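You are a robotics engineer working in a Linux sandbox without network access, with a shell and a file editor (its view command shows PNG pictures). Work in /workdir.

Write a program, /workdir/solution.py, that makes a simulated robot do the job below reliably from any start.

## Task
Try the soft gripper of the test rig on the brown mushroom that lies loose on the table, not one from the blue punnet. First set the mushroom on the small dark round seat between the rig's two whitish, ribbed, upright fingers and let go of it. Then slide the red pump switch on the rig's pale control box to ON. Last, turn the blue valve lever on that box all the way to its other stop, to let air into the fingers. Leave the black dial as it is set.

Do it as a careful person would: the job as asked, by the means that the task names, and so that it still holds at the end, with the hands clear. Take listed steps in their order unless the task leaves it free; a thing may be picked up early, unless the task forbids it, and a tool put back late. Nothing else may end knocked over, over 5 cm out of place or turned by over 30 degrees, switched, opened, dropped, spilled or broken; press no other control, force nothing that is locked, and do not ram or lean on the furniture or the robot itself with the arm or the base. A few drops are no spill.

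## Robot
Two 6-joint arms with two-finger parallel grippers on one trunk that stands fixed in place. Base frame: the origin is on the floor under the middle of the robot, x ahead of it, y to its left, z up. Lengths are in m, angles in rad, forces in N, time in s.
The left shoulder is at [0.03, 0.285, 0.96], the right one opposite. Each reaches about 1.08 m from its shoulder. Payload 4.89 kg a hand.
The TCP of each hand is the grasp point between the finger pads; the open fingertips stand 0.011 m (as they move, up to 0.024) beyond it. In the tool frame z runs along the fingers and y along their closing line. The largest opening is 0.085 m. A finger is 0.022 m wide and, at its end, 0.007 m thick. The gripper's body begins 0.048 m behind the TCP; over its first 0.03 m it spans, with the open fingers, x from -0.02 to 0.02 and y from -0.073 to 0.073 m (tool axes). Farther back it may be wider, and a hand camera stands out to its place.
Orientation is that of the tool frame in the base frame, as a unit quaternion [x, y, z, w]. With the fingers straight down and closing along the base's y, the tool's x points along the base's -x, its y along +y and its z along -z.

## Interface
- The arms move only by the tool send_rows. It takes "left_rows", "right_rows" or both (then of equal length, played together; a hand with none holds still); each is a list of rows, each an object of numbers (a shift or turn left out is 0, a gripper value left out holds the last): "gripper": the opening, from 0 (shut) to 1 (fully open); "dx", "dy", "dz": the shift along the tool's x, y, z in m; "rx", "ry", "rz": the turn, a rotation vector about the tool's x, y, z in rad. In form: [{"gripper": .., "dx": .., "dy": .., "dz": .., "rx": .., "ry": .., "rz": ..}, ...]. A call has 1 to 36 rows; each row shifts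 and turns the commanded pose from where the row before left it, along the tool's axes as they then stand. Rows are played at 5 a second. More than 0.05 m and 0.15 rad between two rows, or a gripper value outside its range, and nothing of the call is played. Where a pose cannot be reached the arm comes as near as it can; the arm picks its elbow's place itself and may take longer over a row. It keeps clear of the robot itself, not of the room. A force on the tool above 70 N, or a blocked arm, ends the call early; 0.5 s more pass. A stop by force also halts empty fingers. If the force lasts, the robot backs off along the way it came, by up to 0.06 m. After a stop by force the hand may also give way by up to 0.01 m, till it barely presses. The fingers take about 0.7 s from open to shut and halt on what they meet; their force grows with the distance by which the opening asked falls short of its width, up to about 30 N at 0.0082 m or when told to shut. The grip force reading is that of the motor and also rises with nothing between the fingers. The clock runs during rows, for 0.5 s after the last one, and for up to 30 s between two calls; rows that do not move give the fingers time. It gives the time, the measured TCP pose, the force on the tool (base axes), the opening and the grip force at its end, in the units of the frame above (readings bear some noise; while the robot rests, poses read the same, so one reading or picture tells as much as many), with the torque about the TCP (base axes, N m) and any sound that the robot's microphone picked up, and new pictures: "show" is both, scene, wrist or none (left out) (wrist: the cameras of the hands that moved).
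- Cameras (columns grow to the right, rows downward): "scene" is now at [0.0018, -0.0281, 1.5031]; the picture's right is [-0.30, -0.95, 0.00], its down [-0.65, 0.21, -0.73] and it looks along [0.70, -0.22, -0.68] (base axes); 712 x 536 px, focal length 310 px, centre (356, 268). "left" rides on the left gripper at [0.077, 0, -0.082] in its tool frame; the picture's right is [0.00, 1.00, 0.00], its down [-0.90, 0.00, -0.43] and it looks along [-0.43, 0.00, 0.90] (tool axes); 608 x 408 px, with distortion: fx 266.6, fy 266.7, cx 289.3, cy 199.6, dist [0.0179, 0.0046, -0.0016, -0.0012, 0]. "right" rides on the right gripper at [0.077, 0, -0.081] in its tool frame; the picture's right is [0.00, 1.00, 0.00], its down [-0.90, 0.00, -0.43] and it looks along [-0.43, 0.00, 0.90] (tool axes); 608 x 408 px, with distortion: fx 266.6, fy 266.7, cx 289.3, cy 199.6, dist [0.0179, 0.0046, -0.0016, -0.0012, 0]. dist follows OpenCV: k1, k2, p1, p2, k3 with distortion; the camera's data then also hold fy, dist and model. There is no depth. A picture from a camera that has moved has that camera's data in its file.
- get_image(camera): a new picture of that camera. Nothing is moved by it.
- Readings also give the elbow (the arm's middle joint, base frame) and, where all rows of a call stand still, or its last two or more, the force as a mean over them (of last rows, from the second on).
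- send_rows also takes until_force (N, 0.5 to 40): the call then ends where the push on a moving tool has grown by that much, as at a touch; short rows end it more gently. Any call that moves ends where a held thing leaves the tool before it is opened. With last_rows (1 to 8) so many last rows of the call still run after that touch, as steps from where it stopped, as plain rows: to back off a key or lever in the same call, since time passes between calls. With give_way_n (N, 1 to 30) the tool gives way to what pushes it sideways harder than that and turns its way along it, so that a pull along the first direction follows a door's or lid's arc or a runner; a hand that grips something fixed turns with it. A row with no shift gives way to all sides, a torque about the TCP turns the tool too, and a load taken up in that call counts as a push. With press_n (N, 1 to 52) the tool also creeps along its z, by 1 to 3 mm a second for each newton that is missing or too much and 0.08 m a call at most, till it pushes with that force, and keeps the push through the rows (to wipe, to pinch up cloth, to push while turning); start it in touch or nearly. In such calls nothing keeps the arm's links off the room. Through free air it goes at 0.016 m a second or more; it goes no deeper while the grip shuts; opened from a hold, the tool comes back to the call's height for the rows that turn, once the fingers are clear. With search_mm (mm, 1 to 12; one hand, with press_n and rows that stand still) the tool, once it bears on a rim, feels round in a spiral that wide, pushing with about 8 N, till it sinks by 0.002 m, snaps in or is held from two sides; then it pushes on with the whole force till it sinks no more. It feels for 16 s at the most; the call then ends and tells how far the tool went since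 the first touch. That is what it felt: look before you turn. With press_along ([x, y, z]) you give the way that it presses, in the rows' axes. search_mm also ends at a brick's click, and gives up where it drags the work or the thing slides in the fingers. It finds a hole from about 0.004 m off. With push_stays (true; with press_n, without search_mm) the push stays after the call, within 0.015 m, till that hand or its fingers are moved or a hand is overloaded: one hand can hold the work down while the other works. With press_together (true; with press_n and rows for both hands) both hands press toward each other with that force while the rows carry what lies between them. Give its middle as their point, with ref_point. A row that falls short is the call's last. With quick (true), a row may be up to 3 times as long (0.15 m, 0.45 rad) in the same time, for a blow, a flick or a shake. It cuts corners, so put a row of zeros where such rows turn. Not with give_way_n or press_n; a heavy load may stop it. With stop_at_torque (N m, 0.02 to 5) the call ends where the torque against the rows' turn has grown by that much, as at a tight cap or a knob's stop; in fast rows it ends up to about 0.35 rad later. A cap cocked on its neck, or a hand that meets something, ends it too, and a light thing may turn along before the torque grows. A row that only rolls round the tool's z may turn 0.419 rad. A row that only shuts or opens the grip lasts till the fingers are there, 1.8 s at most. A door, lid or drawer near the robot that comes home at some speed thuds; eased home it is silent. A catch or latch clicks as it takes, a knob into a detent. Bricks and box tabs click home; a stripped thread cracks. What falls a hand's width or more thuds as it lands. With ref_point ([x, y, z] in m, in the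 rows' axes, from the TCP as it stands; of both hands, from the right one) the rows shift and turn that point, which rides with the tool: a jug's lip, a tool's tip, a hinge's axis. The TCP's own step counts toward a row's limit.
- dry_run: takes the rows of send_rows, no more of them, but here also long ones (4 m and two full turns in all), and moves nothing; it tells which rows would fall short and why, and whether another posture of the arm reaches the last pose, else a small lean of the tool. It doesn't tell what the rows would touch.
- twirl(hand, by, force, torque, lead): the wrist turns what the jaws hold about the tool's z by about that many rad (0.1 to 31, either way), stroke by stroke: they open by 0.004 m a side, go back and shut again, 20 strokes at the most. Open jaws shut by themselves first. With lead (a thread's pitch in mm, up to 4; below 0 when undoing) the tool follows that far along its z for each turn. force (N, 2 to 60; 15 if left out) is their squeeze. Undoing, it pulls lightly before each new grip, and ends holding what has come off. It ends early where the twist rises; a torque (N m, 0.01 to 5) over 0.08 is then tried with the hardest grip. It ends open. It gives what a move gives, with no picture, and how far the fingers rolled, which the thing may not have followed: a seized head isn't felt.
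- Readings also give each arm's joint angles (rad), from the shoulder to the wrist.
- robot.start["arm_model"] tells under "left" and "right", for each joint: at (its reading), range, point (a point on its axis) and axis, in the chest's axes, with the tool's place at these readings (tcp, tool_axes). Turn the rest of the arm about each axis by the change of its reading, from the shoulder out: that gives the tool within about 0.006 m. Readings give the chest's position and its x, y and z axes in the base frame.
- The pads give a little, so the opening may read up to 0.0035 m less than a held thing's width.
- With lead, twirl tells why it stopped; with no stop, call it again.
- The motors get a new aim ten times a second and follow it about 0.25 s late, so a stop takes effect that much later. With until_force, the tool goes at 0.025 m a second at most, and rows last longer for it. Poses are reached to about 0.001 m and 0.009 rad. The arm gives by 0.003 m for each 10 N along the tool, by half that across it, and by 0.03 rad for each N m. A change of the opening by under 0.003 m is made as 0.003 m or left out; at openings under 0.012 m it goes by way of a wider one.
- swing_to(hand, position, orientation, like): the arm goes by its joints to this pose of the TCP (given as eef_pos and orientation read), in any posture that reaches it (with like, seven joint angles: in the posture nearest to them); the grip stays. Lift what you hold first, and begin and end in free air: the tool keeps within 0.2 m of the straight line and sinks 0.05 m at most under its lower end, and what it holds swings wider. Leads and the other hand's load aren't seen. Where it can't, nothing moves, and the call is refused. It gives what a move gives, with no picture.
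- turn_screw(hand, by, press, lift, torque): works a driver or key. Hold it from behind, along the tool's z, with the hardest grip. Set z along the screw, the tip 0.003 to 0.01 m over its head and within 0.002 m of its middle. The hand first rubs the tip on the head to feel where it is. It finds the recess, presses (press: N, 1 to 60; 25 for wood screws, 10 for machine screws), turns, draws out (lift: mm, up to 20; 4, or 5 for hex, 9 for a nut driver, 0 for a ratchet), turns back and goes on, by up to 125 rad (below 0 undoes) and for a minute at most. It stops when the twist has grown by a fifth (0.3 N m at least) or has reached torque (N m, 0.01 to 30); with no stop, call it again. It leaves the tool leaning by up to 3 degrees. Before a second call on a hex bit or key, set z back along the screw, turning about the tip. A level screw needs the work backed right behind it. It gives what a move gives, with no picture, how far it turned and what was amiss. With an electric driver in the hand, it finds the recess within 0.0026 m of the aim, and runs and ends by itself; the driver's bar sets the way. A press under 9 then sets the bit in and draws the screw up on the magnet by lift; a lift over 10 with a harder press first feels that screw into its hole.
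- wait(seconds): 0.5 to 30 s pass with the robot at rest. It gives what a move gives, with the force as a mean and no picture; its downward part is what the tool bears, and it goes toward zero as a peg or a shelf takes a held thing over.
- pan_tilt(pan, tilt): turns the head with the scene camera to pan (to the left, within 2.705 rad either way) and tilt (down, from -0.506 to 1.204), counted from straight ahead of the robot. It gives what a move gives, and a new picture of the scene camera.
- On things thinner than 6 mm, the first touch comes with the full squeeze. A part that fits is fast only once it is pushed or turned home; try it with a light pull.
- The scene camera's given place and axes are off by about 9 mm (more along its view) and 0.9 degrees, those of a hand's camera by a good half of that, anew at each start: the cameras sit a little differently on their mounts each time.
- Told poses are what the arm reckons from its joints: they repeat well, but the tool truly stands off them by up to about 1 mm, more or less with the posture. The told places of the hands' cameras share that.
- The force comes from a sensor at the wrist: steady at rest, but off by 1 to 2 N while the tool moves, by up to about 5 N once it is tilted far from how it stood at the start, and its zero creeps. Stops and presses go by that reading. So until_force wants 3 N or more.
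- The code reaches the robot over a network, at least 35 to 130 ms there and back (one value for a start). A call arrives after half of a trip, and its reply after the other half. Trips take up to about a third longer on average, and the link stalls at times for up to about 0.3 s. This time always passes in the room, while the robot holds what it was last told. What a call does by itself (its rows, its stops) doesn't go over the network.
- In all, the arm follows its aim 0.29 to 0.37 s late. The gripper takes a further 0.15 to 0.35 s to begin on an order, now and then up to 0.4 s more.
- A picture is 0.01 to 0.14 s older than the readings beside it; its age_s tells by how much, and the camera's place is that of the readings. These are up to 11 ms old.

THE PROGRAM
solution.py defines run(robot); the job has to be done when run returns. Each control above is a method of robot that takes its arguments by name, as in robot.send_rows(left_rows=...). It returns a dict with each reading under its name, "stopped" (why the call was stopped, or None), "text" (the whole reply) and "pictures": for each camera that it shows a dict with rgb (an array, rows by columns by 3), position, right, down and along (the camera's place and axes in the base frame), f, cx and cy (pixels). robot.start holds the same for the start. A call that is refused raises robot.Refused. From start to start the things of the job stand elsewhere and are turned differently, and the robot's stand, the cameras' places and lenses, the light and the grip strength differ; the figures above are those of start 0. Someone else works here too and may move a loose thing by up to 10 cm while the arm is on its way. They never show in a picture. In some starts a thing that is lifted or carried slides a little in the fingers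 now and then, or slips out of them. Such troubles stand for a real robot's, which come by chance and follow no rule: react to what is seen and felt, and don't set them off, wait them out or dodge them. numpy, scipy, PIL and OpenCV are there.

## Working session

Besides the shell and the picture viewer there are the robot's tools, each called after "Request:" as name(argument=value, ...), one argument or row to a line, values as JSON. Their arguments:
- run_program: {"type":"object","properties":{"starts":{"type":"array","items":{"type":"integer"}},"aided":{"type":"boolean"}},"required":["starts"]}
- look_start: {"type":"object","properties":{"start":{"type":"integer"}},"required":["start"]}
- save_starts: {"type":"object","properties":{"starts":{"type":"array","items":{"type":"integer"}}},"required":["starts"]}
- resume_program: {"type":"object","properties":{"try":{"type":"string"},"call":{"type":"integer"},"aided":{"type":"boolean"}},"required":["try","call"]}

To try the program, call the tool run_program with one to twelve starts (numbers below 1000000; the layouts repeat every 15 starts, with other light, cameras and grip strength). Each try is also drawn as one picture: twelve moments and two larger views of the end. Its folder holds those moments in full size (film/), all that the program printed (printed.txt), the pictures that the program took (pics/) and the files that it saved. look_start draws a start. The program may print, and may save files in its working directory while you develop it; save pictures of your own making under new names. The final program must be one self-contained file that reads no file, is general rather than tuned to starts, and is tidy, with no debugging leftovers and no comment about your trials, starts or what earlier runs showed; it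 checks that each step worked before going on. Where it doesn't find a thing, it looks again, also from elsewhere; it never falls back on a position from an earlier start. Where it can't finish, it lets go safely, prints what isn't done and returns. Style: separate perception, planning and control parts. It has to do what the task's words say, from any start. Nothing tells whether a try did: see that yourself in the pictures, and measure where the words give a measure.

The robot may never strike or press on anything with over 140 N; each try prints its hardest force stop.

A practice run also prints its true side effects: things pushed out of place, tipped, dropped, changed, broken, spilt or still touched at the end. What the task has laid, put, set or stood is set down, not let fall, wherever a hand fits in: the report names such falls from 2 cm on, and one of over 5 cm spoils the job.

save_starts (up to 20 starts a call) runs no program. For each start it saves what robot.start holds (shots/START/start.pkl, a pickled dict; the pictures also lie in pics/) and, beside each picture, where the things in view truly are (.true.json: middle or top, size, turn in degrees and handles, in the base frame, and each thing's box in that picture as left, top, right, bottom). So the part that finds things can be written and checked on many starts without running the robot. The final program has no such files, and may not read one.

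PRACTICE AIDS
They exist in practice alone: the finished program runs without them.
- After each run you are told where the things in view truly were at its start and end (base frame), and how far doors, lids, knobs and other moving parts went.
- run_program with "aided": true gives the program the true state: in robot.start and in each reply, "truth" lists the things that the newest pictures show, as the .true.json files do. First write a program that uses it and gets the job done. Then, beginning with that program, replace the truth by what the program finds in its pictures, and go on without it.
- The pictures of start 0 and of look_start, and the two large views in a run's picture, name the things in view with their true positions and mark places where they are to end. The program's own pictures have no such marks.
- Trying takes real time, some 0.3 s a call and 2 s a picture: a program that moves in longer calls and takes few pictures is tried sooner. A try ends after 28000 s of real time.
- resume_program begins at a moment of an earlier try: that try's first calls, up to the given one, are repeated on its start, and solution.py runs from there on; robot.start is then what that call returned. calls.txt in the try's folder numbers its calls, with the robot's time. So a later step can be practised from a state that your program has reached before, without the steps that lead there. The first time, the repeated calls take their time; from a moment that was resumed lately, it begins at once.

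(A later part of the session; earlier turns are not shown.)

```bash
cd /workdir; python3 -c "
import json,pickle
for s in range(20):
    T={}
    for c in ['scene','left','right']:
        for t in json.load(open(f'shots/{s}/pics/000_{c}.true.json'))['things']: T[t['name']]=t
    d=pickle.load(open(f'shots/{s}/start.pkl','rb'))
    print(s,d['left_eef_pos'],d['right_eef_pos'],d['head pan, tilt'],d['chest position'])
    for n,t in T.items():
        if 'soft finger ' in n or 'cord' in n: continue
        print('    ',{k:v for k,v in t.items() if k not in('box','moves')})
"
python3 -c "
import cv2,numpy as np
for k in range(5):
    im=[cv2.imread(f'shots/{s}/pics/000_scene.png') for s in range(4*k,4*k+4)]
    print([i.shape for i in im])
    im=[cv2.resize(i,(712,536)) for i in im]
    cv2.imwrite(f'pics/m{k}.png',np.vstack([np.hstack(im[:2]),np.hstack(im[2:])]))
"
```

```text
0 [0.5311, 0.1788, 1.1872] [0.5108, -0.3839, 1.231] [-0.309, 0.752] [0.0, 0.0001, 0.96]
     {'name': 'brown mushroom', 'centre': [0.925, 0.016, 0.819], 'size': [0.049, 0.048, 0.038], 'yaw': 110.0, 'tilt': 0, 'foot_top_z': [0.8, 0.838]}
     {'name': 'seat between the soft fingers', 'top': [0.739, -0.039, 0.853], 'size': [0.056, 0.056], 'yaw': 135.0}
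     {'name': 'air pump switch', 'centre': [0.68, -0.209, 0.897], 'handles': [[0.68, -0.209, 0.899]], 'axis': [-0.71, -0.71, 0.0], 'now': 0.0, 'shut_open': [0.0, 0.016]}
     {'name': 'air valve', 'centre': [0.576, -0.116, 0.901], 'handles': [[0.589, -0.118, 0.906]], 'axis': [0.0, 0.0, 1.0], 'pivot': [0.564, -0.115, 0.888], 'now': -50.0, 'shut_open': [-50.0, 50.0]}
     {'name': 'tester lever', 'centre': [0.649, 0.197, 1.122], 'handles': [[0.641, 0.194, 1.185]], 'axis': [-0.71, 0.71, 0.0], 'pivot': [0.668, 0.192, 1.05], 'now': -0.0, 'shut_open': [0.0, 90.0]}
     {'name': 'force gauge', 'centre': [0.749, 0.225, 1.042], 'axis': [0.0, 0.0, -1.0], 'now': -0.0, 'shut_open': [0.0, 0.065]}
     {'name': 'finger rig plug', 'centre': [0.441, -0.018, 0.915], 'size': [0.036, 0.04, 0.043], 'yaw': 135.0, 'tilt': 90, 'foot_top_z': [0.895, 0.935]}
     {'name': 'pressure regulator', 'centre': [0.624, -0.161, 0.898], 'handles': [[0.624, -0.161, 0.901]], 'axis': [0.0, 0.0, -1.0], 'pivot': [0.624, -0.161, 0.888], 'now': 120.0, 'shut_open': [0.0, 270.0]}
1 [0.4472, 0.1576, 1.227] [0.4822, -0.2858, 1.2211] [0.072, 0.846] [0.0, -0.0001, 0.96]
     {'name': 'brown mushroom', 'centre': [0.377, 0.186, 0.819], 'size': [0.049, 0.048, 0.038], 'yaw': 75.0, 'tilt': 0, 'foot_top_z': [0.8, 0.838]}
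     {'name': 'seat between the soft fingers', 'top': [0.705, -0.1, 0.853], 'size': [0.056, 0.056], 'yaw': -90.0}
     {'name': 'air pump switch', 'centre': [0.867, -0.022, 0.897], 'handles': [[0.867, -0.022, 0.899]], 'axis': [1.0, 0.0, 0.0], 'now': 0.0, 'shut_open': [0.0, 0.016]}
     {'name': 'air valve', 'centre': [0.875, -0.16, 0.901], 'handles': [[0.866, -0.15, 0.906]], 'axis': [0.0, 0.0, 1.0], 'pivot': [0.883, -0.17, 0.888], 'now': -50.0, 'shut_open': [-50.0, 50.0]}
     {'name': 'tester lever', 'centre': [0.602, -0.33, 1.122], 'handles': [[0.61, -0.334, 1.185]], 'axis': [0.0, -1.0, 0.0], 'pivot': [0.592, -0.314, 1.05], 'now': -0.0, 'shut_open': [0.0, 90.0]}
     {'name': 'force gauge', 'centre': [0.511, -0.28, 1.042], 'axis': [0.0, 0.0, -1.0], 'now': -0.0, 'shut_open': [0.0, 0.065]}
     {'name': 'gauge zero key', 'centre': [0.478, -0.296, 0.995], 'handles': [[0.477, -0.296, 0.995]], 'axis': [1.0, 0.0, 0.0], 'now': -0.0, 'shut_open': [0.0, 0.002]}
     {'name': 'gauge power key', 'centre': [0.478, -0.264, 0.995], 'handles': [[0.477, -0.264, 0.995]], 'axis': [1.0, 0.0, 0.0], 'now': -0.0, 'shut_open': [0.0, 0.002]}
2 [0.5112, 0.23, 1.1747] [0.508, -0.2361, 1.2277] [-0.25, 0.798] [-0.0, 0.0, 0.96]
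     {'name': 'brown mushroom', 'centre': [0.449, -0.06, 0.819], 'size': [0.049, 0.048, 0.038], 'yaw': -141.0, 'tilt': 0, 'foot_top_z': [0.8, 0.838]}
     {'name': 'seat between the soft fingers', 'top': [0.655, 0.0, 0.853], 'size': [0.056, 0.056], 'yaw': -90.0}
     {'name': 'air pump switch', 'centre': [0.817, 0.078, 0.897], 'handles': [[0.817, 0.078, 0.899]], 'axis': [1.0, 0.0, 0.0], 'now': 0.0, 'shut_open': [0.0, 0.016]}
     {'name': 'air valve', 'centre': [0.825, -0.06, 0.901], 'handles': [[0.816, -0.05, 0.906]], 'axis': [0.0, 0.0, 1.0], 'pivot': [0.833, -0.07, 0.888], 'now': -50.0, 'shut_open': [-50.0, 50.0]}
     {'name': 'tester lever', 'centre': [0.552, -0.23, 1.122], 'handles': [[0.56, -0.234, 1.185]], 'axis': [0.0, -1.0, 0.0], 'pivot': [0.542, -0.214, 1.05], 'now': -0.0, 'shut_open': [0.0, 90.0]}
     {'name': 'force gauge', 'centre': [0.461, -0.18, 1.042], 'axis': [0.0, 0.0, -1.0], 'now': -0.0, 'shut_open': [0.0, 0.065]}
     {'name': 'gauge zero key', 'centre': [0.428, -0.196, 0.995], 'handles': [[0.427, -0.196, 0.995]], 'axis': [1.0, 0.0, 0.0], 'now': -0.0, 'shut_open': [0.0, 0.002]}
     {'name': 'gauge power key', 'centre': [0.428, -0.164, 0.995], 'handles': [[0.427, -0.164, 0.995]], 'axis': [1.0, 0.0, 0.0], 'now': -0.0, 'shut_open': [0.0, 0.002]}
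     {'name': 'lime', 'centre': [0.47, 0.292, 0.824], 'corners': [[0.486, 0.314, 0.821], [0.455, 0.314, 0.82], [0.453, 0.27, 0.826], [0.486, 0.27, 0.819]], 'top_z': 0.847}
3 [0.3839, 0.0572, 1.2242] [0.5432, -0.4996, 1.2175] [-0.162, 0.714] [0.0, 0.0003, 0.9601]
     {'name': 'brown mushroom', 'centre': [0.773, 0.302, 0.819], 'size': [0.049, 0.048, 0.038], 'yaw': -151.0, 'tilt': 0, 'foot_top_z': [0.8, 0.838]}
     {'name': 'seat between the soft fingers', 'top': [0.675, -0.18, 0.853], 'size': [0.056, 0.056], 'yaw': -135.0}
     {'name': 'air pump switch', 'centre': [0.845, -0.24, 0.897], 'handles': [[0.845, -0.24, 0.899]], 'axis': [0.71, -0.71, 0.0], 'now': 0.0, 'shut_open': [0.0, 0.016]}
     {'name': 'air valve', 'centre': [0.753, -0.343, 0.901], 'handles': [[0.754, -0.33, 0.906]], 'axis': [0.0, 0.0, 1.0], 'pivot': [0.752, -0.356, 0.888], 'now': -50.0, 'shut_open': [-50.0, 50.0]}
     {'name': 'tester lever', 'centre': [0.439, -0.27, 1.122], 'handles': [[0.443, -0.278, 1.185]], 'axis': [-0.71, -0.71, 0.0], 'pivot': [0.444, -0.252, 1.05], 'now': -0.0, 'shut_open': [0.0, 90.0]}
     {'name': 'force gauge', 'centre': [0.411, -0.171, 1.042], 'axis': [0.0, 0.0, -1.0], 'now': -0.0, 'shut_open': [0.0, 0.065]}
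     {'name': 'gauge power key', 'centre': [0.399, -0.136, 0.995], 'handles': [[0.398, -0.135, 0.995]], 'axis': [0.71, -0.71, 0.0], 'now': -0.0, 'shut_open': [0.0, 0.002]}
     {'name': 'gauge zero key', 'centre': [0.376, -0.158, 0.995], 'handles': [[0.375, -0.157, 0.995]], 'axis': [0.71, -0.71, 0.0], 'now': -0.0, 'shut_open': [0.0, 0.002]}
     {'name': 'finger rig plug', 'centre': [0.655, -0.478, 0.915], 'size': [0.036, 0.04, 0.043], 'yaw': -135.0, 'tilt': 90, 'foot_top_z': [0.895, 0.935]}
4 [0.4501, 0.1489, 1.2112] [0.5683, -0.3329, 1.1968] [0.18, 0.646] [-0.0, -0.0, 0.9602]
     {'name': 'brown mushroom', 'centre': [0.895, 0.069, 0.819], 'size': [0.049, 0.048, 0.038], 'yaw': -68.0, 'tilt': 0, 'foot_top_z': [0.8, 0.838]}
     {'name': 'seat between the soft fingers', 'top': [0.739, -0.039, 0.853], 'size': [0.056, 0.056], 'yaw': 135.0}
     {'name': 'air pump switch', 'centre': [0.68, -0.209, 0.897], 'handles': [[0.68, -0.209, 0.899]], 'axis': [-0.71, -0.71, 0.0], 'now': 0.0, 'shut_open': [0.0, 0.016]}
     {'name': 'air valve', 'centre': [0.576, -0.116, 0.901], 'handles': [[0.589, -0.118, 0.906]], 'axis': [0.0, 0.0, 1.0], 'pivot': [0.564, -0.115, 0.888], 'now': -50.0, 'shut_open': [-50.0, 50.0]}
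     {'name': 'tester lever', 'centre': [0.649, 0.197, 1.122], 'handles': [[0.641, 0.194, 1.185]], 'axis': [-0.71, 0.71, 0.0], 'pivot': [0.668, 0.192, 1.05], 'now': -0.0, 'shut_open': [0.0, 90.0]}
     {'name': 'finger rig plug', 'centre': [0.441, -0.018, 0.915], 'size': [0.036, 0.04, 0.043], 'yaw': 135.0, 'tilt': 90, 'foot_top_z': [0.895, 0.935]}
     {'name': 'pressure regulator', 'centre': [0.624, -0.161, 0.898], 'handles': [[0.624, -0.161, 0.901]], 'axis': [0.0, 0.0, -1.0], 'pivot': [0.624, -0.161, 0.888], 'now': 120.0, 'shut_open': [0.0, 270.0]}
     {'name': 'force gauge', 'centre': [0.749, 0.225, 1.042], 'axis': [0.0, 0.0, -1.0], 'now': -0.0, 'shut_open': [0.0, 0.065]}
5 [0.4653, 0.0932, 1.1832] [0.5109, -0.3521, 1.1742] [-0.024, 0.742] [-0.0, -0.0, 0.96]
     {'name': 'brown mushroom', 'centre': [0.806, 0.368, 0.819], 'size': [0.049, 0.048, 0.038], 'yaw': -51.0, 'tilt': 0, 'foot_top_z': [0.8, 0.838]}
     {'name': 'seat between the soft fingers', 'top': [0.675, -0.18, 0.853], 'size': [0.056, 0.056], 'yaw': -135.0}
     {'name': 'air pump switch', 'centre': [0.845, -0.24, 0.897], 'handles': [[0.845, -0.24, 0.899]], 'axis': [0.71, -0.71, 0.0], 'now': 0.0, 'shut_open': [0.0, 0.016]}
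     {'name': 'air valve', 'centre': [0.753, -0.343, 0.901], 'handles': [[0.754, -0.33, 0.906]], 'axis': [0.0, 0.0, 1.0], 'pivot': [0.752, -0.356, 0.888], 'now': -50.0, 'shut_open': [-50.0, 50.0]}
     {'name': 'tester lever', 'centre': [0.439, -0.27, 1.122], 'handles': [[0.443, -0.278, 1.185]], 'axis': [-0.71, -0.71, 0.0], 'pivot': [0.444, -0.252, 1.05], 'now': -0.0, 'shut_open': [0.0, 90.0]}
     {'name': 'force gauge', 'centre': [0.411, -0.171, 1.042], 'axis': [0.0, 0.0, -1.0], 'now': -0.0, 'shut_open': [0.0, 0.065]}
     {'name': 'gauge zero key', 'centre': [0.376, -0.158, 0.995], 'handles': [[0.375, -0.157, 0.995]], 'axis': [0.71, -0.71, 0.0], 'now': -0.0, 'shut_open': [0.0, 0.002]}
     {'name': 'gauge power key', 'centre': [0.399, -0.136, 0.995], 'handles': [[0.398, -0.135, 0.995]], 'axis': [0.71, -0.71, 0.0], 'now': -0.0, 'shut_open': [0.0, 0.002]}
     {'name': 'finger rig plug', 'centre': [0.655, -0.478, 0.915], 'size': [0.036, 0.04, 0.043], 'yaw': -135.0, 'tilt': 90, 'foot_top_z': [0.895, 0.935]}
     {'name': 'pressure regulator', 'centre': [0.798, -0.295, 0.898], 'handles': [[0.798, -0.295, 0.901]], 'axis': [0.0, 0.0, -1.0], 'pivot': [0.798, -0.295, 0.888], 'now': 120.0, 'shut_open': [0.0, 270.0]}
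6 [0.3952, 0.5659, 1.2085] [0.4925, -0.2671, 1.1779] [-0.37, 0.942] [0.0, -0.0002, 0.9599]
     {'name': 'brown mushroom', 'centre': [0.966, -0.013, 0.819], 'size': [0.049, 0.048, 0.038], 'yaw': 129.0, 'tilt': 0, 'foot_top_z': [0.8, 0.838]}
     {'name': 'seat between the soft fingers', 'top': [0.668, -0.039, 0.853], 'size': [0.056, 0.056], 'yaw': 135.0}
     {'name': 'air pump switch', 'centre': [0.609, -0.209, 0.897], 'handles': [[0.609, -0.209, 0.899]], 'axis': [-0.71, -0.71, 0.0], 'now': 0.0, 'shut_open': [0.0, 0.016]}
     {'name': 'air valve', 'centre': [0.505, -0.116, 0.901], 'handles': [[0.519, -0.118, 0.906]], 'axis': [0.0, 0.0, 1.0], 'pivot': [0.493, -0.115, 0.888], 'now': -50.0, 'shut_open': [-50.0, 50.0]}
     {'name': 'pressure regulator', 'centre': [0.553, -0.161, 0.898], 'handles': [[0.553, -0.161, 0.901]], 'axis': [0.0, 0.0, -1.0], 'pivot': [0.553, -0.161, 0.888], 'now': 120.0, 'shut_open': [0.0, 270.0]}
     {'name': 'finger rig plug', 'centre': [0.37, -0.018, 0.915], 'size': [0.036, 0.04, 0.043], 'yaw': 135.0, 'tilt': 90, 'foot_top_z': [0.895, 0.935]}
     {'name': 'tester lever', 'centre': [0.578, 0.197, 1.122], 'handles': [[0.57, 0.194, 1.185]], 'axis': [-0.71, 0.71, 0.0], 'pivot': [0.597, 0.192, 1.05], 'now': -0.0, 'shut_open': [0.0, 90.0]}
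     {'name': 'air hose', 'centre': [0.587, -0.057, 0.821], 'corners': [[0.542, -0.066, 0.83], [0.628, -0.053, 0.818], [0.631, -0.047, 0.818], [0.546, -0.06, 0.829]], 'top_z': 0.83}
7 [0.3811, 0.0725, 1.2255] [0.4197, -0.2202, 1.2501] [-0.002, 0.663] [0.0001, 0.0, 0.9601]
     {'name': 'brown mushroom', 'centre': [0.525, 0.136, 0.819], 'size': [0.049, 0.048, 0.038], 'yaw': 119.0, 'tilt': 0, 'foot_top_z': [0.8, 0.838]}
     {'name': 'seat between the soft fingers', 'top': [0.705, -0.15, 0.853], 'size': [0.056, 0.056], 'yaw': -90.0}
     {'name': 'air pump switch', 'centre': [0.867, -0.072, 0.897], 'handles': [[0.867, -0.072, 0.899]], 'axis': [1.0, 0.0, 0.0], 'now': 0.0, 'shut_open': [0.0, 0.016]}
     {'name': 'air valve', 'centre': [0.875, -0.211, 0.901], 'handles': [[0.866, -0.2, 0.906]], 'axis': [0.0, 0.0, 1.0], 'pivot': [0.883, -0.22, 0.888], 'now': -50.0, 'shut_open': [-50.0, 50.0]}
     {'name': 'force gauge', 'centre': [0.511, -0.33, 1.042], 'axis': [0.0, 0.0, -1.0], 'now': -0.0, 'shut_open': [0.0, 0.065]}
     {'name': 'tester lever', 'centre': [0.601, -0.381, 1.122], 'handles': [[0.61, -0.384, 1.185]], 'axis': [0.0, -1.0, 0.0], 'pivot': [0.592, -0.364, 1.05], 'now': -0.0, 'shut_open': [0.0, 90.0]}
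     {'name': 'gauge power key', 'centre': [0.478, -0.314, 0.995], 'handles': [[0.477, -0.314, 0.995]], 'axis': [1.0, 0.0, 0.0], 'now': -0.0, 'shut_open': [0.0, 0.002]}
     {'name': 'gauge zero key', 'centre': [0.478, -0.346, 0.995], 'handles': [[0.477, -0.346, 0.995]], 'axis': [1.0, 0.0, 0.0], 'now': -0.0, 'shut_open': [0.0, 0.002]}
8 [0.4586, 0.12, 1.2084] [0.4994, -0.2532, 1.1849] [-0.36, 0.817] [0.0, -0.0001, 0.96]
     {'name': 'brown mushroom', 'centre': [0.979, -0.17, 0.819], 'size': [0.049, 0.048, 0.038], 'yaw': 23.0, 'tilt': 0, 'foot_top_z': [0.8, 0.838]}
     {'name': 'seat between the soft fingers', 'top': [0.598, 0.032, 0.853], 'size': [0.056, 0.056], 'yaw': 135.0}
     {'name': 'air pump switch', 'centre': [0.538, -0.138, 0.897], 'handles': [[0.538, -0.138, 0.899]], 'axis': [-0.71, -0.71, 0.0], 'now': 0.0, 'shut_open': [0.0, 0.016]}
     {'name': 'air valve', 'centre': [0.435, -0.046, 0.901], 'handles': [[0.448, -0.047, 0.906]], 'axis': [0.0, 0.0, 1.0], 'pivot': [0.422, -0.045, 0.888], 'now': -50.0, 'shut_open': [-50.0, 50.0]}
     {'name': 'tester lever', 'centre': [0.508, 0.268, 1.122], 'handles': [[0.499, 0.264, 1.185]], 'axis': [-0.71, 0.71, 0.0], 'pivot': [0.526, 0.263, 1.05], 'now': -0.0, 'shut_open': [0.0, 90.0]}
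     {'name': 'force gauge', 'centre': [0.607, 0.296, 1.042], 'axis': [0.0, 0.0, -1.0], 'now': -0.0, 'shut_open': [0.0, 0.065]}
     {'name': 'pressure regulator', 'centre': [0.482, -0.091, 0.898], 'handles': [[0.482, -0.091, 0.901]], 'axis': [0.0, 0.0, -1.0], 'pivot': [0.482, -0.091, 0.888], 'now': 120.0, 'shut_open': [0.0, 270.0]}
     {'name': 'finger rig plug', 'centre': [0.3, 0.052, 0.915], 'size': [0.036, 0.04, 0.043], 'yaw': 135.0, 'tilt': 90, 'foot_top_z': [0.895, 0.935]}
     {'name': 'air hose', 'centre': [0.516, 0.014, 0.821], 'corners': [[0.472, 0.005, 0.83], [0.557, 0.017, 0.818], [0.561, 0.023, 0.818], [0.476, 0.011, 0.829]], 'top_z': 0.83}
9 [0.5153, 0.2208, 1.1716] [0.4763, -0.2949, 1.2497] [0.038, 0.794] [-0.0001, 0.0001, 0.96]
     {'name': 'brown mushroom', 'centre': [0.342, 0.252, 0.819], 'size': [0.049, 0.048, 0.038], 'yaw': 167.0, 'tilt': 0, 'foot_top_z': [0.8, 0.838]}
     {'name': 'seat between the soft fingers', 'top': [0.655, -0.1, 0.853], 'size': [0.056, 0.056], 'yaw': -90.0}
     {'name': 'air valve', 'centre': [0.825, -0.16, 0.901], 'handles': [[0.816, -0.15, 0.906]], 'axis': [0.0, 0.0, 1.0], 'pivot': [0.833, -0.17, 0.888], 'now': -50.0, 'shut_open': [-50.0, 50.0]}
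     {'name': 'tester lever', 'centre': [0.552, -0.33, 1.122], 'handles': [[0.56, -0.334, 1.185]], 'axis': [0.0, -1.0, 0.0], 'pivot': [0.542, -0.314, 1.05], 'now': -0.0, 'shut_open': [0.0, 90.0]}
     {'name': 'force gauge', 'centre': [0.461, -0.28, 1.042], 'axis': [0.0, 0.0, -1.0], 'now': -0.0, 'shut_open': [0.0, 0.065]}
     {'name': 'gauge zero key', 'centre': [0.428, -0.296, 0.995], 'handles': [[0.427, -0.296, 0.995]], 'axis': [1.0, 0.0, 0.0], 'now': -0.0, 'shut_open': [0.0, 0.002]}
     {'name': 'gauge power key', 'centre': [0.428, -0.264, 0.995], 'handles': [[0.427, -0.264, 0.995]], 'axis': [1.0, 0.0, 0.0], 'now': -0.0, 'shut_open': [0.0, 0.002]}
     {'name': 'lime', 'centre': [0.47, 0.409, 0.824], 'corners': [[0.486, 0.431, 0.821], [0.455, 0.431, 0.82], [0.453, 0.387, 0.826], [0.486, 0.387, 0.819]], 'top_z': 0.847}
10 [0.5312, 0.179, 1.1872] [0.4951, -0.2627, 1.2024] [0.201, 0.688] [0.0002, 0.0002, 0.9599]
     {'name': 'brown mushroom', 'centre': [0.334, 0.505, 0.819], 'size': [0.049, 0.048, 0.038], 'yaw': 71.0, 'tilt': 0, 'foot_top_z': [0.8, 0.838]}
     {'name': 'seat between the soft fingers', 'top': [0.655, -0.15, 0.853], 'size': [0.056, 0.056], 'yaw': -90.0}
     {'name': 'air pump switch', 'centre': [0.817, -0.072, 0.897], 'handles': [[0.817, -0.072, 0.899]], 'axis': [1.0, 0.0, 0.0], 'now': 0.0, 'shut_open': [0.0, 0.016]}
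     {'name': 'air valve', 'centre': [0.825, -0.211, 0.901], 'handles': [[0.816, -0.2, 0.906]], 'axis': [0.0, 0.0, 1.0], 'pivot': [0.833, -0.22, 0.888], 'now': -50.0, 'shut_open': [-50.0, 50.0]}
     {'name': 'tester lever', 'centre': [0.551, -0.381, 1.122], 'handles': [[0.56, -0.384, 1.185]], 'axis': [0.0, -1.0, 0.0], 'pivot': [0.542, -0.364, 1.05], 'now': -0.0, 'shut_open': [0.0, 90.0]}
     {'name': 'force gauge', 'centre': [0.461, -0.33, 1.042], 'axis': [0.0, 0.0, -1.0], 'now': -0.0, 'shut_open': [0.0, 0.065]}
     {'name': 'gauge power key', 'centre': [0.428, -0.314, 0.995], 'handles': [[0.427, -0.314, 0.995]], 'axis': [1.0, 0.0, 0.0], 'now': -0.0, 'shut_open': [0.0, 0.002]}
     {'name': 'gauge zero key', 'centre': [0.428, -0.346, 0.995], 'handles': [[0.427, -0.346, 0.995]], 'axis': [1.0, 0.0, 0.0], 'now': -0.0, 'shut_open': [0.0, 0.002]}
11 [0.3709, 0.1142, 1.249] [0.4377, -0.1828, 1.2481] [0.052, 0.771] [-0.0001, -0.0, 0.9599]
     {'name': 'brown mushroom', 'centre': [0.325, 0.232, 0.819], 'size': [0.049, 0.048, 0.038], 'yaw': -153.0, 'tilt': 0, 'foot_top_z': [0.8, 0.838]}
     {'name': 'seat between the soft fingers', 'top': [0.655, -0.1, 0.853], 'size': [0.056, 0.056], 'yaw': -90.0}
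     {'name': 'air pump switch', 'centre': [0.817, -0.022, 0.897], 'handles': [[0.817, -0.022, 0.899]], 'axis': [1.0, 0.0, 0.0], 'now': 0.0, 'shut_open': [0.0, 0.016]}
     {'name': 'air valve', 'centre': [0.825, -0.161, 0.901], 'handles': [[0.816, -0.15, 0.906]], 'axis': [0.0, 0.0, 1.0], 'pivot': [0.833, -0.17, 0.888], 'now': -50.0, 'shut_open': [-50.0, 50.0]}
     {'name': 'tester lever', 'centre': [0.552, -0.331, 1.122], 'handles': [[0.56, -0.334, 1.185]], 'axis': [0.0, -1.0, 0.0], 'pivot': [0.542, -0.314, 1.05], 'now': -0.0, 'shut_open': [0.0, 90.0]}
     {'name': 'force gauge', 'centre': [0.461, -0.28, 1.042], 'axis': [0.0, 0.0, -1.0], 'now': -0.0, 'shut_open': [0.0, 0.065]}
     {'name': 'gauge power key', 'centre': [0.428, -0.264, 0.995], 'handles': [[0.427, -0.264, 0.995]], 'axis': [1.0, 0.0, 0.0], 'now': -0.0, 'shut_open': [0.0, 0.002]}
     {'name': 'gauge zero key', 'centre': [0.428, -0.296, 0.995], 'handles': [[0.427, -0.296, 0.995]], 'axis': [1.0, 0.0, 0.0], 'now': -0.0, 'shut_open': [0.0, 0.002]}
12 [0.4638, 0.0999, 1.1751] [0.521, -0.3071, 1.2104] [0.093, 0.759] [0.0001, -0.0, 0.9601]
     {'name': 'brown mushroom', 'centre': [0.516, 0.279, 0.819], 'size': [0.049, 0.048, 0.038], 'yaw': 159.0, 'tilt': 0, 'foot_top_z': [0.8, 0.838]}
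     {'name': 'seat between the soft fingers', 'top': [0.705, -0.15, 0.853], 'size': [0.056, 0.056], 'yaw': -90.0}
     {'name': 'air pump switch', 'centre': [0.867, -0.072, 0.897], 'handles': [[0.867, -0.072, 0.899]], 'axis': [1.0, 0.0, 0.0], 'now': 0.0, 'shut_open': [0.0, 0.016]}
     {'name': 'air valve', 'centre': [0.875, -0.211, 0.901], 'handles': [[0.866, -0.2, 0.906]], 'axis': [0.0, 0.0, 1.0], 'pivot': [0.883, -0.22, 0.888], 'now': -50.0, 'shut_open': [-50.0, 50.0]}
     {'name': 'tester lever', 'centre': [0.601, -0.381, 1.122], 'handles': [[0.61, -0.384, 1.185]], 'axis': [0.0, -1.0, 0.0], 'pivot': [0.592, -0.364, 1.05], 'now': -0.0, 'shut_open': [0.0, 90.0]}
     {'name': 'force gauge', 'centre': [0.511, -0.33, 1.042], 'axis': [0.0, 0.0, -1.0], 'now': -0.0, 'shut_open': [0.0, 0.065]}
     {'name': 'gauge power key', 'centre': [0.478, -0.314, 0.995], 'handles': [[0.477, -0.314, 0.995]], 'axis': [1.0, 0.0, 0.0], 'now': -0.0, 'shut_open': [0.0, 0.002]}
     {'name': 'gauge zero key', 'centre': [0.478, -0.346, 0.995], 'handles': [[0.477, -0.346, 0.995]], 'axis': [1.0, 0.0, 0.0], 'now': -0.0, 'shut_open': [0.0, 0.002]}
13 [0.4537, 0.138, 1.2208] [0.4726, -0.3011, 1.1699] [-0.316, 0.78] [-0.0001, 0.0, 0.9601]
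     {'name': 'brown mushroom', 'centre': [1.023, 0.027, 0.819], 'size': [0.049, 0.048, 0.038], 'yaw': -4.0, 'tilt': 0, 'foot_top_z': [0.8, 0.838]}
     {'name': 'seat between the soft fingers', 'top': [0.668, 0.032, 0.853], 'size': [0.056, 0.056], 'yaw': 135.0}
     {'name': 'air pump switch', 'centre': [0.609, -0.138, 0.897], 'handles': [[0.609, -0.138, 0.899]], 'axis': [-0.71, -0.71, 0.0], 'now': 0.0, 'shut_open': [0.0, 0.016]}
     {'name': 'air valve', 'centre': [0.505, -0.046, 0.901], 'handles': [[0.519, -0.047, 0.906]], 'axis': [0.0, 0.0, 1.0], 'pivot': [0.493, -0.045, 0.888], 'now': -50.0, 'shut_open': [-50.0, 50.0]}
     {'name': 'tester lever', 'centre': [0.578, 0.268, 1.122], 'handles': [[0.57, 0.264, 1.185]], 'axis': [-0.71, 0.71, 0.0], 'pivot': [0.597, 0.263, 1.05], 'now': -0.0, 'shut_open': [0.0, 90.0]}
     {'name': 'finger rig plug', 'centre': [0.37, 0.052, 0.915], 'size': [0.036, 0.04, 0.043], 'yaw': 135.0, 'tilt': 90, 'foot_top_z': [0.895, 0.935]}
     {'name': 'force gauge', 'centre': [0.678, 0.296, 1.042], 'axis': [0.0, 0.0, -1.0], 'now': -0.0, 'shut_open': [0.0, 0.065]}
     {'name': 'pressure regulator', 'centre': [0.553, -0.091, 0.898], 'handles': [[0.553, -0.091, 0.901]], 'axis': [0.0, 0.0, -1.0], 'pivot': [0.553, -0.091, 0.888], 'now': 120.0, 'shut_open': [0.0, 270.0]}
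     {'name': 'air hose', 'centre': [0.587, 0.014, 0.821], 'corners': [[0.542, 0.005, 0.83], [0.628, 0.017, 0.818], [0.631, 0.023, 0.818], [0.546, 0.011, 0.829]], 'top_z': 0.83}
14 [0.5579, 0.2056, 1.1615] [0.4985, -0.256, 1.2182] [-0.059, 0.84] [0.0001, -0.0001, 0.96]
     {'name': 'brown mushroom', 'centre': [0.337, 0.119, 0.819], 'size': [0.049, 0.048, 0.038], 'yaw': 96.0, 'tilt': 0, 'foot_top_z': [0.8, 0.838]}
     {'name': 'seat between the soft fingers', 'top': [0.655, 0.0, 0.853], 'size': [0.056, 0.056], 'yaw': -90.0}
     {'name': 'air pump switch', 'centre': [0.817, 0.078, 0.897], 'handles': [[0.817, 0.078, 0.899]], 'axis': [1.0, 0.0, 0.0], 'now': 0.0, 'shut_open': [0.0, 0.016]}
     {'name': 'air valve', 'centre': [0.825, -0.061, 0.901], 'handles': [[0.816, -0.05, 0.906]], 'axis': [0.0, 0.0, 1.0], 'pivot': [0.833, -0.07, 0.888], 'now': -50.0, 'shut_open': [-50.0, 50.0]}
     {'name': 'tester lever', 'centre': [0.552, -0.231, 1.122], 'handles': [[0.56, -0.234, 1.185]], 'axis': [0.0, -1.0, 0.0], 'pivot': [0.542, -0.214, 1.05], 'now': -0.0, 'shut_open': [0.0, 90.0]}
     {'name': 'force gauge', 'centre': [0.461, -0.18, 1.042], 'axis': [0.0, 0.0, -1.0], 'now': -0.0, 'shut_open': [0.0, 0.065]}
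     {'name': 'gauge zero key', 'centre': [0.428, -0.196, 0.995], 'handles': [[0.427, -0.196, 0.995]], 'axis': [1.0, 0.0, 0.0], 'now': -0.0, 'shut_open': [0.0, 0.002]}
     {'name': 'gauge power key', 'centre': [0.428, -0.164, 0.995], 'handles': [[0.427, -0.164, 0.995]], 'axis': [1.0, 0.0, 0.0], 'now': -0.0, 'shut_open': [0.0, 0.002]}
15 [0.3825, 0.0704, 1.2365] [0.4782, -0.3665, 1.2032] [0.119, 0.789] [-0.0001, 0.0001, 0.96]
     {'name': 'brown mushroom', 'centre': [0.925, 0.016, 0.819], 'size': [0.049, 0.048, 0.038], 'yaw': 110.0, 'tilt': 0, 'foot_top_z': [0.8, 0.838]}
     {'name': 'seat between the soft fingers', 'top': [0.739, -0.039, 0.853], 'size': [0.056, 0.056], 'yaw': 135.0}
     {'name': 'air pump switch', 'centre': [0.68, -0.209, 0.897], 'handles': [[0.68, -0.209, 0.899]], 'axis': [-0.71, -0.71, 0.0], 'now': 0.0, 'shut_open': [0.0, 0.016]}
     {'name': 'air valve', 'centre': [0.576, -0.116, 0.901], 'handles': [[0.589, -0.118, 0.906]], 'axis': [0.0, 0.0, 1.0], 'pivot': [0.564, -0.115, 0.888], 'now': -50.0, 'shut_open': [-50.0, 50.0]}
     {'name': 'tester lever', 'centre': [0.649, 0.197, 1.122], 'handles': [[0.641, 0.194, 1.185]], 'axis': [-0.71, 0.71, 0.0], 'pivot': [0.668, 0.192, 1.05], 'now': -0.0, 'shut_open': [0.0, 90.0]}
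     {'name': 'finger rig plug', 'centre': [0.441, -0.018, 0.915], 'size': [0.036, 0.04, 0.043], 'yaw': 135.0, 'tilt': 90, 'foot_top_z': [0.895, 0.935]}
     {'name': 'pressure regulator', 'centre': [0.624, -0.161, 0.898], 'handles': [[0.624, -0.161, 0.901]], 'axis': [0.0, 0.0, -1.0], 'pivot': [0.624, -0.161, 0.888], 'now': 120.0, 'shut_open': [0.0, 270.0]}
     {'name': 'force gauge', 'centre': [0.749, 0.225, 1.042], 'axis': [0.0, 0.0, -1.0], 'now': -0.0, 'shut_open': [0.0, 0.065]}
16 [0.5197, 0.2109, 1.1837] [0.4692, -0.3069, 1.252] [-0.038, 0.754] [-0.0001, 0.0, 0.9599]
     {'name': 'brown mushroom', 'centre': [0.377, 0.186, 0.819], 'size': [0.049, 0.048, 0.038], 'yaw': 75.0, 'tilt': 0, 'foot_top_z': [0.8, 0.838]}
     {'name': 'seat between the soft fingers', 'top': [0.705, -0.1, 0.853], 'size': [0.056, 0.056], 'yaw': -90.0}
     {'name': 'air pump switch', 'centre': [0.867, -0.022, 0.897], 'handles': [[0.867, -0.022, 0.899]], 'axis': [1.0, 0.0, 0.0], 'now': 0.0, 'shut_open': [0.0, 0.016]}
     {'name': 'air valve', 'centre': [0.875, -0.16, 0.901], 'handles': [[0.866, -0.15, 0.906]], 'axis': [0.0, 0.0, 1.0], 'pivot': [0.883, -0.17, 0.888], 'now': -50.0, 'shut_open': [-50.0, 50.0]}
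     {'name': 'tester lever', 'centre': [0.602, -0.33, 1.122], 'handles': [[0.61, -0.334, 1.185]], 'axis': [0.0, -1.0, 0.0], 'pivot': [0.592, -0.314, 1.05], 'now': -0.0, 'shut_open': [0.0, 90.0]}
     {'name': 'force gauge', 'centre': [0.511, -0.28, 1.042], 'axis': [0.0, 0.0, -1.0], 'now': -0.0, 'shut_open': [0.0, 0.065]}
     {'name': 'gauge zero key', 'centre': [0.478, -0.296, 0.995], 'handles': [[0.477, -0.296, 0.995]], 'axis': [1.0, 0.0, 0.0], 'now': -0.0, 'shut_open': [0.0, 0.002]}
     {'name': 'gauge power key', 'centre': [0.478, -0.264, 0.995], 'handles': [[0.477, -0.264, 0.995]], 'axis': [1.0, 0.0, 0.0], 'now': -0.0, 'shut_open': [0.0, 0.002]}
     {'name': 'lime', 'centre': [0.481, 0.377, 0.824], 'corners': [[0.497, 0.399, 0.821], [0.466, 0.399, 0.82], [0.464, 0.355, 0.826], [0.497, 0.355, 0.819]], 'top_z': 0.847}
17 [0.5026, 0.2477, 1.1551] [0.509, -0.2344, 1.1727] [0.237, 0.838] [-0.0001, 0.0, 0.9602]
     {'name': 'brown mushroom', 'centre': [0.449, -0.06, 0.819], 'size': [0.049, 0.048, 0.038], 'yaw': -141.0, 'tilt': 0, 'foot_top_z': [0.8, 0.838]}
     {'name': 'seat between the soft fingers', 'top': [0.655, 0.0, 0.853], 'size': [0.056, 0.056], 'yaw': -90.0}
     {'name': 'air pump switch', 'centre': [0.817, 0.078, 0.897], 'handles': [[0.817, 0.078, 0.899]], 'axis': [1.0, 0.0, 0.0], 'now': 0.0, 'shut_open': [0.0, 0.016]}
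     {'name': 'air valve', 'centre': [0.825, -0.061, 0.901], 'handles': [[0.816, -0.05, 0.906]], 'axis': [0.0, 0.0, 1.0], 'pivot': [0.833, -0.07, 0.888], 'now': -50.0, 'shut_open': [-50.0, 50.0]}
     {'name': 'tester lever', 'centre': [0.552, -0.231, 1.122], 'handles': [[0.56, -0.234, 1.185]], 'axis': [0.0, -1.0, 0.0], 'pivot': [0.542, -0.214, 1.05], 'now': -0.0, 'shut_open': [0.0, 90.0]}
     {'name': 'force gauge', 'centre': [0.461, -0.18, 1.042], 'axis': [0.0, 0.0, -1.0], 'now': -0.0, 'shut_open': [0.0, 0.065]}
     {'name': 'gauge zero key', 'centre': [0.428, -0.196, 0.995], 'handles': [[0.427, -0.196, 0.995]], 'axis': [1.0, 0.0, 0.0], 'now': -0.0, 'shut_open': [0.0, 0.002]}
     {'name': 'gauge power key', 'centre': [0.428, -0.164, 0.995], 'handles': [[0.427, -0.164, 0.995]], 'axis': [1.0, 0.0, 0.0], 'now': -0.0, 'shut_open': [0.0, 0.002]}
     {'name': 'lime', 'centre': [0.47, 0.292, 0.824], 'corners': [[0.486, 0.314, 0.821], [0.455, 0.314, 0.82], [0.453, 0.269, 0.826], [0.486, 0.27, 0.819]], 'top_z': 0.847}
18 [0.4714, 0.0551, 1.1575] [0.5167, -0.3983, 1.25] [0.141, 0.712] [-0.0, -0.0002, 0.9601]
     {'name': 'brown mushroom', 'centre': [0.773, 0.302, 0.819], 'size': [0.049, 0.048, 0.038], 'yaw': -151.0, 'tilt': 0, 'foot_top_z': [0.8, 0.838]}
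     {'name': 'seat between the soft fingers', 'top': [0.675, -0.18, 0.853], 'size': [0.056, 0.056], 'yaw': -135.0}
     {'name': 'air pump switch', 'centre': [0.845, -0.24, 0.897], 'handles': [[0.845, -0.24, 0.899]], 'axis': [0.71, -0.71, 0.0], 'now': 0.0, 'shut_open': [0.0, 0.016]}
     {'name': 'air valve', 'centre': [0.753, -0.343, 0.901], 'handles': [[0.754, -0.33, 0.906]], 'axis': [0.0, 0.0, 1.0], 'pivot': [0.752, -0.356, 0.888], 'now': -50.0, 'shut_open': [-50.0, 50.0]}
     {'name': 'tester lever', 'centre': [0.439, -0.27, 1.122], 'handles': [[0.443, -0.278, 1.185]], 'axis': [-0.71, -0.71, 0.0], 'pivot': [0.444, -0.252, 1.05], 'now': -0.0, 'shut_open': [0.0, 90.0]}
     {'name': 'force gauge', 'centre': [0.411, -0.171, 1.042], 'axis': [0.0, 0.0, -1.0], 'now': -0.0, 'shut_open': [0.0, 0.065]}
     {'name': 'gauge power key', 'centre': [0.399, -0.136, 0.995], 'handles': [[0.398, -0.135, 0.995]], 'axis': [0.71, -0.71, 0.0], 'now': -0.0, 'shut_open': [0.0, 0.002]}
     {'name': 'gauge zero key', 'centre': [0.376, -0.159, 0.995], 'handles': [[0.375, -0.157, 0.995]], 'axis': [0.71, -0.71, 0.0], 'now': -0.0, 'shut_open': [0.0, 0.002]}
     {'name': 'finger rig plug', 'centre': [0.655, -0.478, 0.915], 'size': [0.036, 0.04, 0.043], 'yaw': -135.0, 'tilt': 90, 'foot_top_z': [0.895, 0.935]}
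19 [0.4624, 0.1042, 1.2124] [0.5082, -0.36, 1.1702] [-0.202, 0.791] [-0.0001, 0.0001, 0.96]
     {'name': 'brown mushroom', 'centre': [0.895, 0.069, 0.819], 'size': [0.049, 0.048, 0.038], 'yaw': -68.0, 'tilt': 0, 'foot_top_z': [0.8, 0.838]}
     {'name': 'seat between the soft fingers', 'top': [0.739, -0.039, 0.853], 'size': [0.056, 0.056], 'yaw': 135.0}
     {'name': 'air pump switch', 'centre': [0.68, -0.209, 0.897], 'handles': [[0.68, -0.209, 0.899]], 'axis': [-0.71, -0.71, 0.0], 'now': 0.0, 'shut_open': [0.0, 0.016]}
     {'name': 'air valve', 'centre': [0.576, -0.116, 0.901], 'handles': [[0.589, -0.118, 0.906]], 'axis': [0.0, 0.0, 1.0], 'pivot': [0.564, -0.115, 0.888], 'now': -50.0, 'shut_open': [-50.0, 50.0]}
     {'name': 'tester lever', 'centre': [0.649, 0.197, 1.122], 'handles': [[0.641, 0.194, 1.185]], 'axis': [-0.71, 0.71, 0.0], 'pivot': [0.668, 0.192, 1.05], 'now': -0.0, 'shut_open': [0.0, 90.0]}
     {'name': 'finger rig plug', 'centre': [0.441, -0.018, 0.915], 'size': [0.036, 0.04, 0.043], 'yaw': 135.0, 'tilt': 90, 'foot_top_z': [0.895, 0.935]}
     {'name': 'force gauge', 'centre': [0.749, 0.225, 1.042], 'axis': [0.0, 0.0, -1.0], 'now': -0.0, 'shut_open': [0.0, 0.065]}
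     {'name': 'pressure regulator', 'centre': [0.624, -0.161, 0.898], 'handles': [[0.624, -0.161, 0.901]], 'axis': [0.0, 0.0, -1.0], 'pivot': [0.624, -0.161, 0.888], 'now': 120.0, 'shut_open': [0.0, 270.0]}
[(536, 712, 3), (536, 712, 3), (536, 712, 3), (536, 712, 3)]
[(536, 712, 3), (536, 712, 3), (536, 712, 3), (536, 712, 3)]
[(536, 712, 3), (536, 712, 3), (536, 712, 3), (536, 712, 3)]
[(536, 712, 3), (536, 712, 3), (536, 712, 3), (536, 712, 3)]
[(536, 712, 3), (536, 712, 3), (536, 712, 3), (536, 712, 3)]
```

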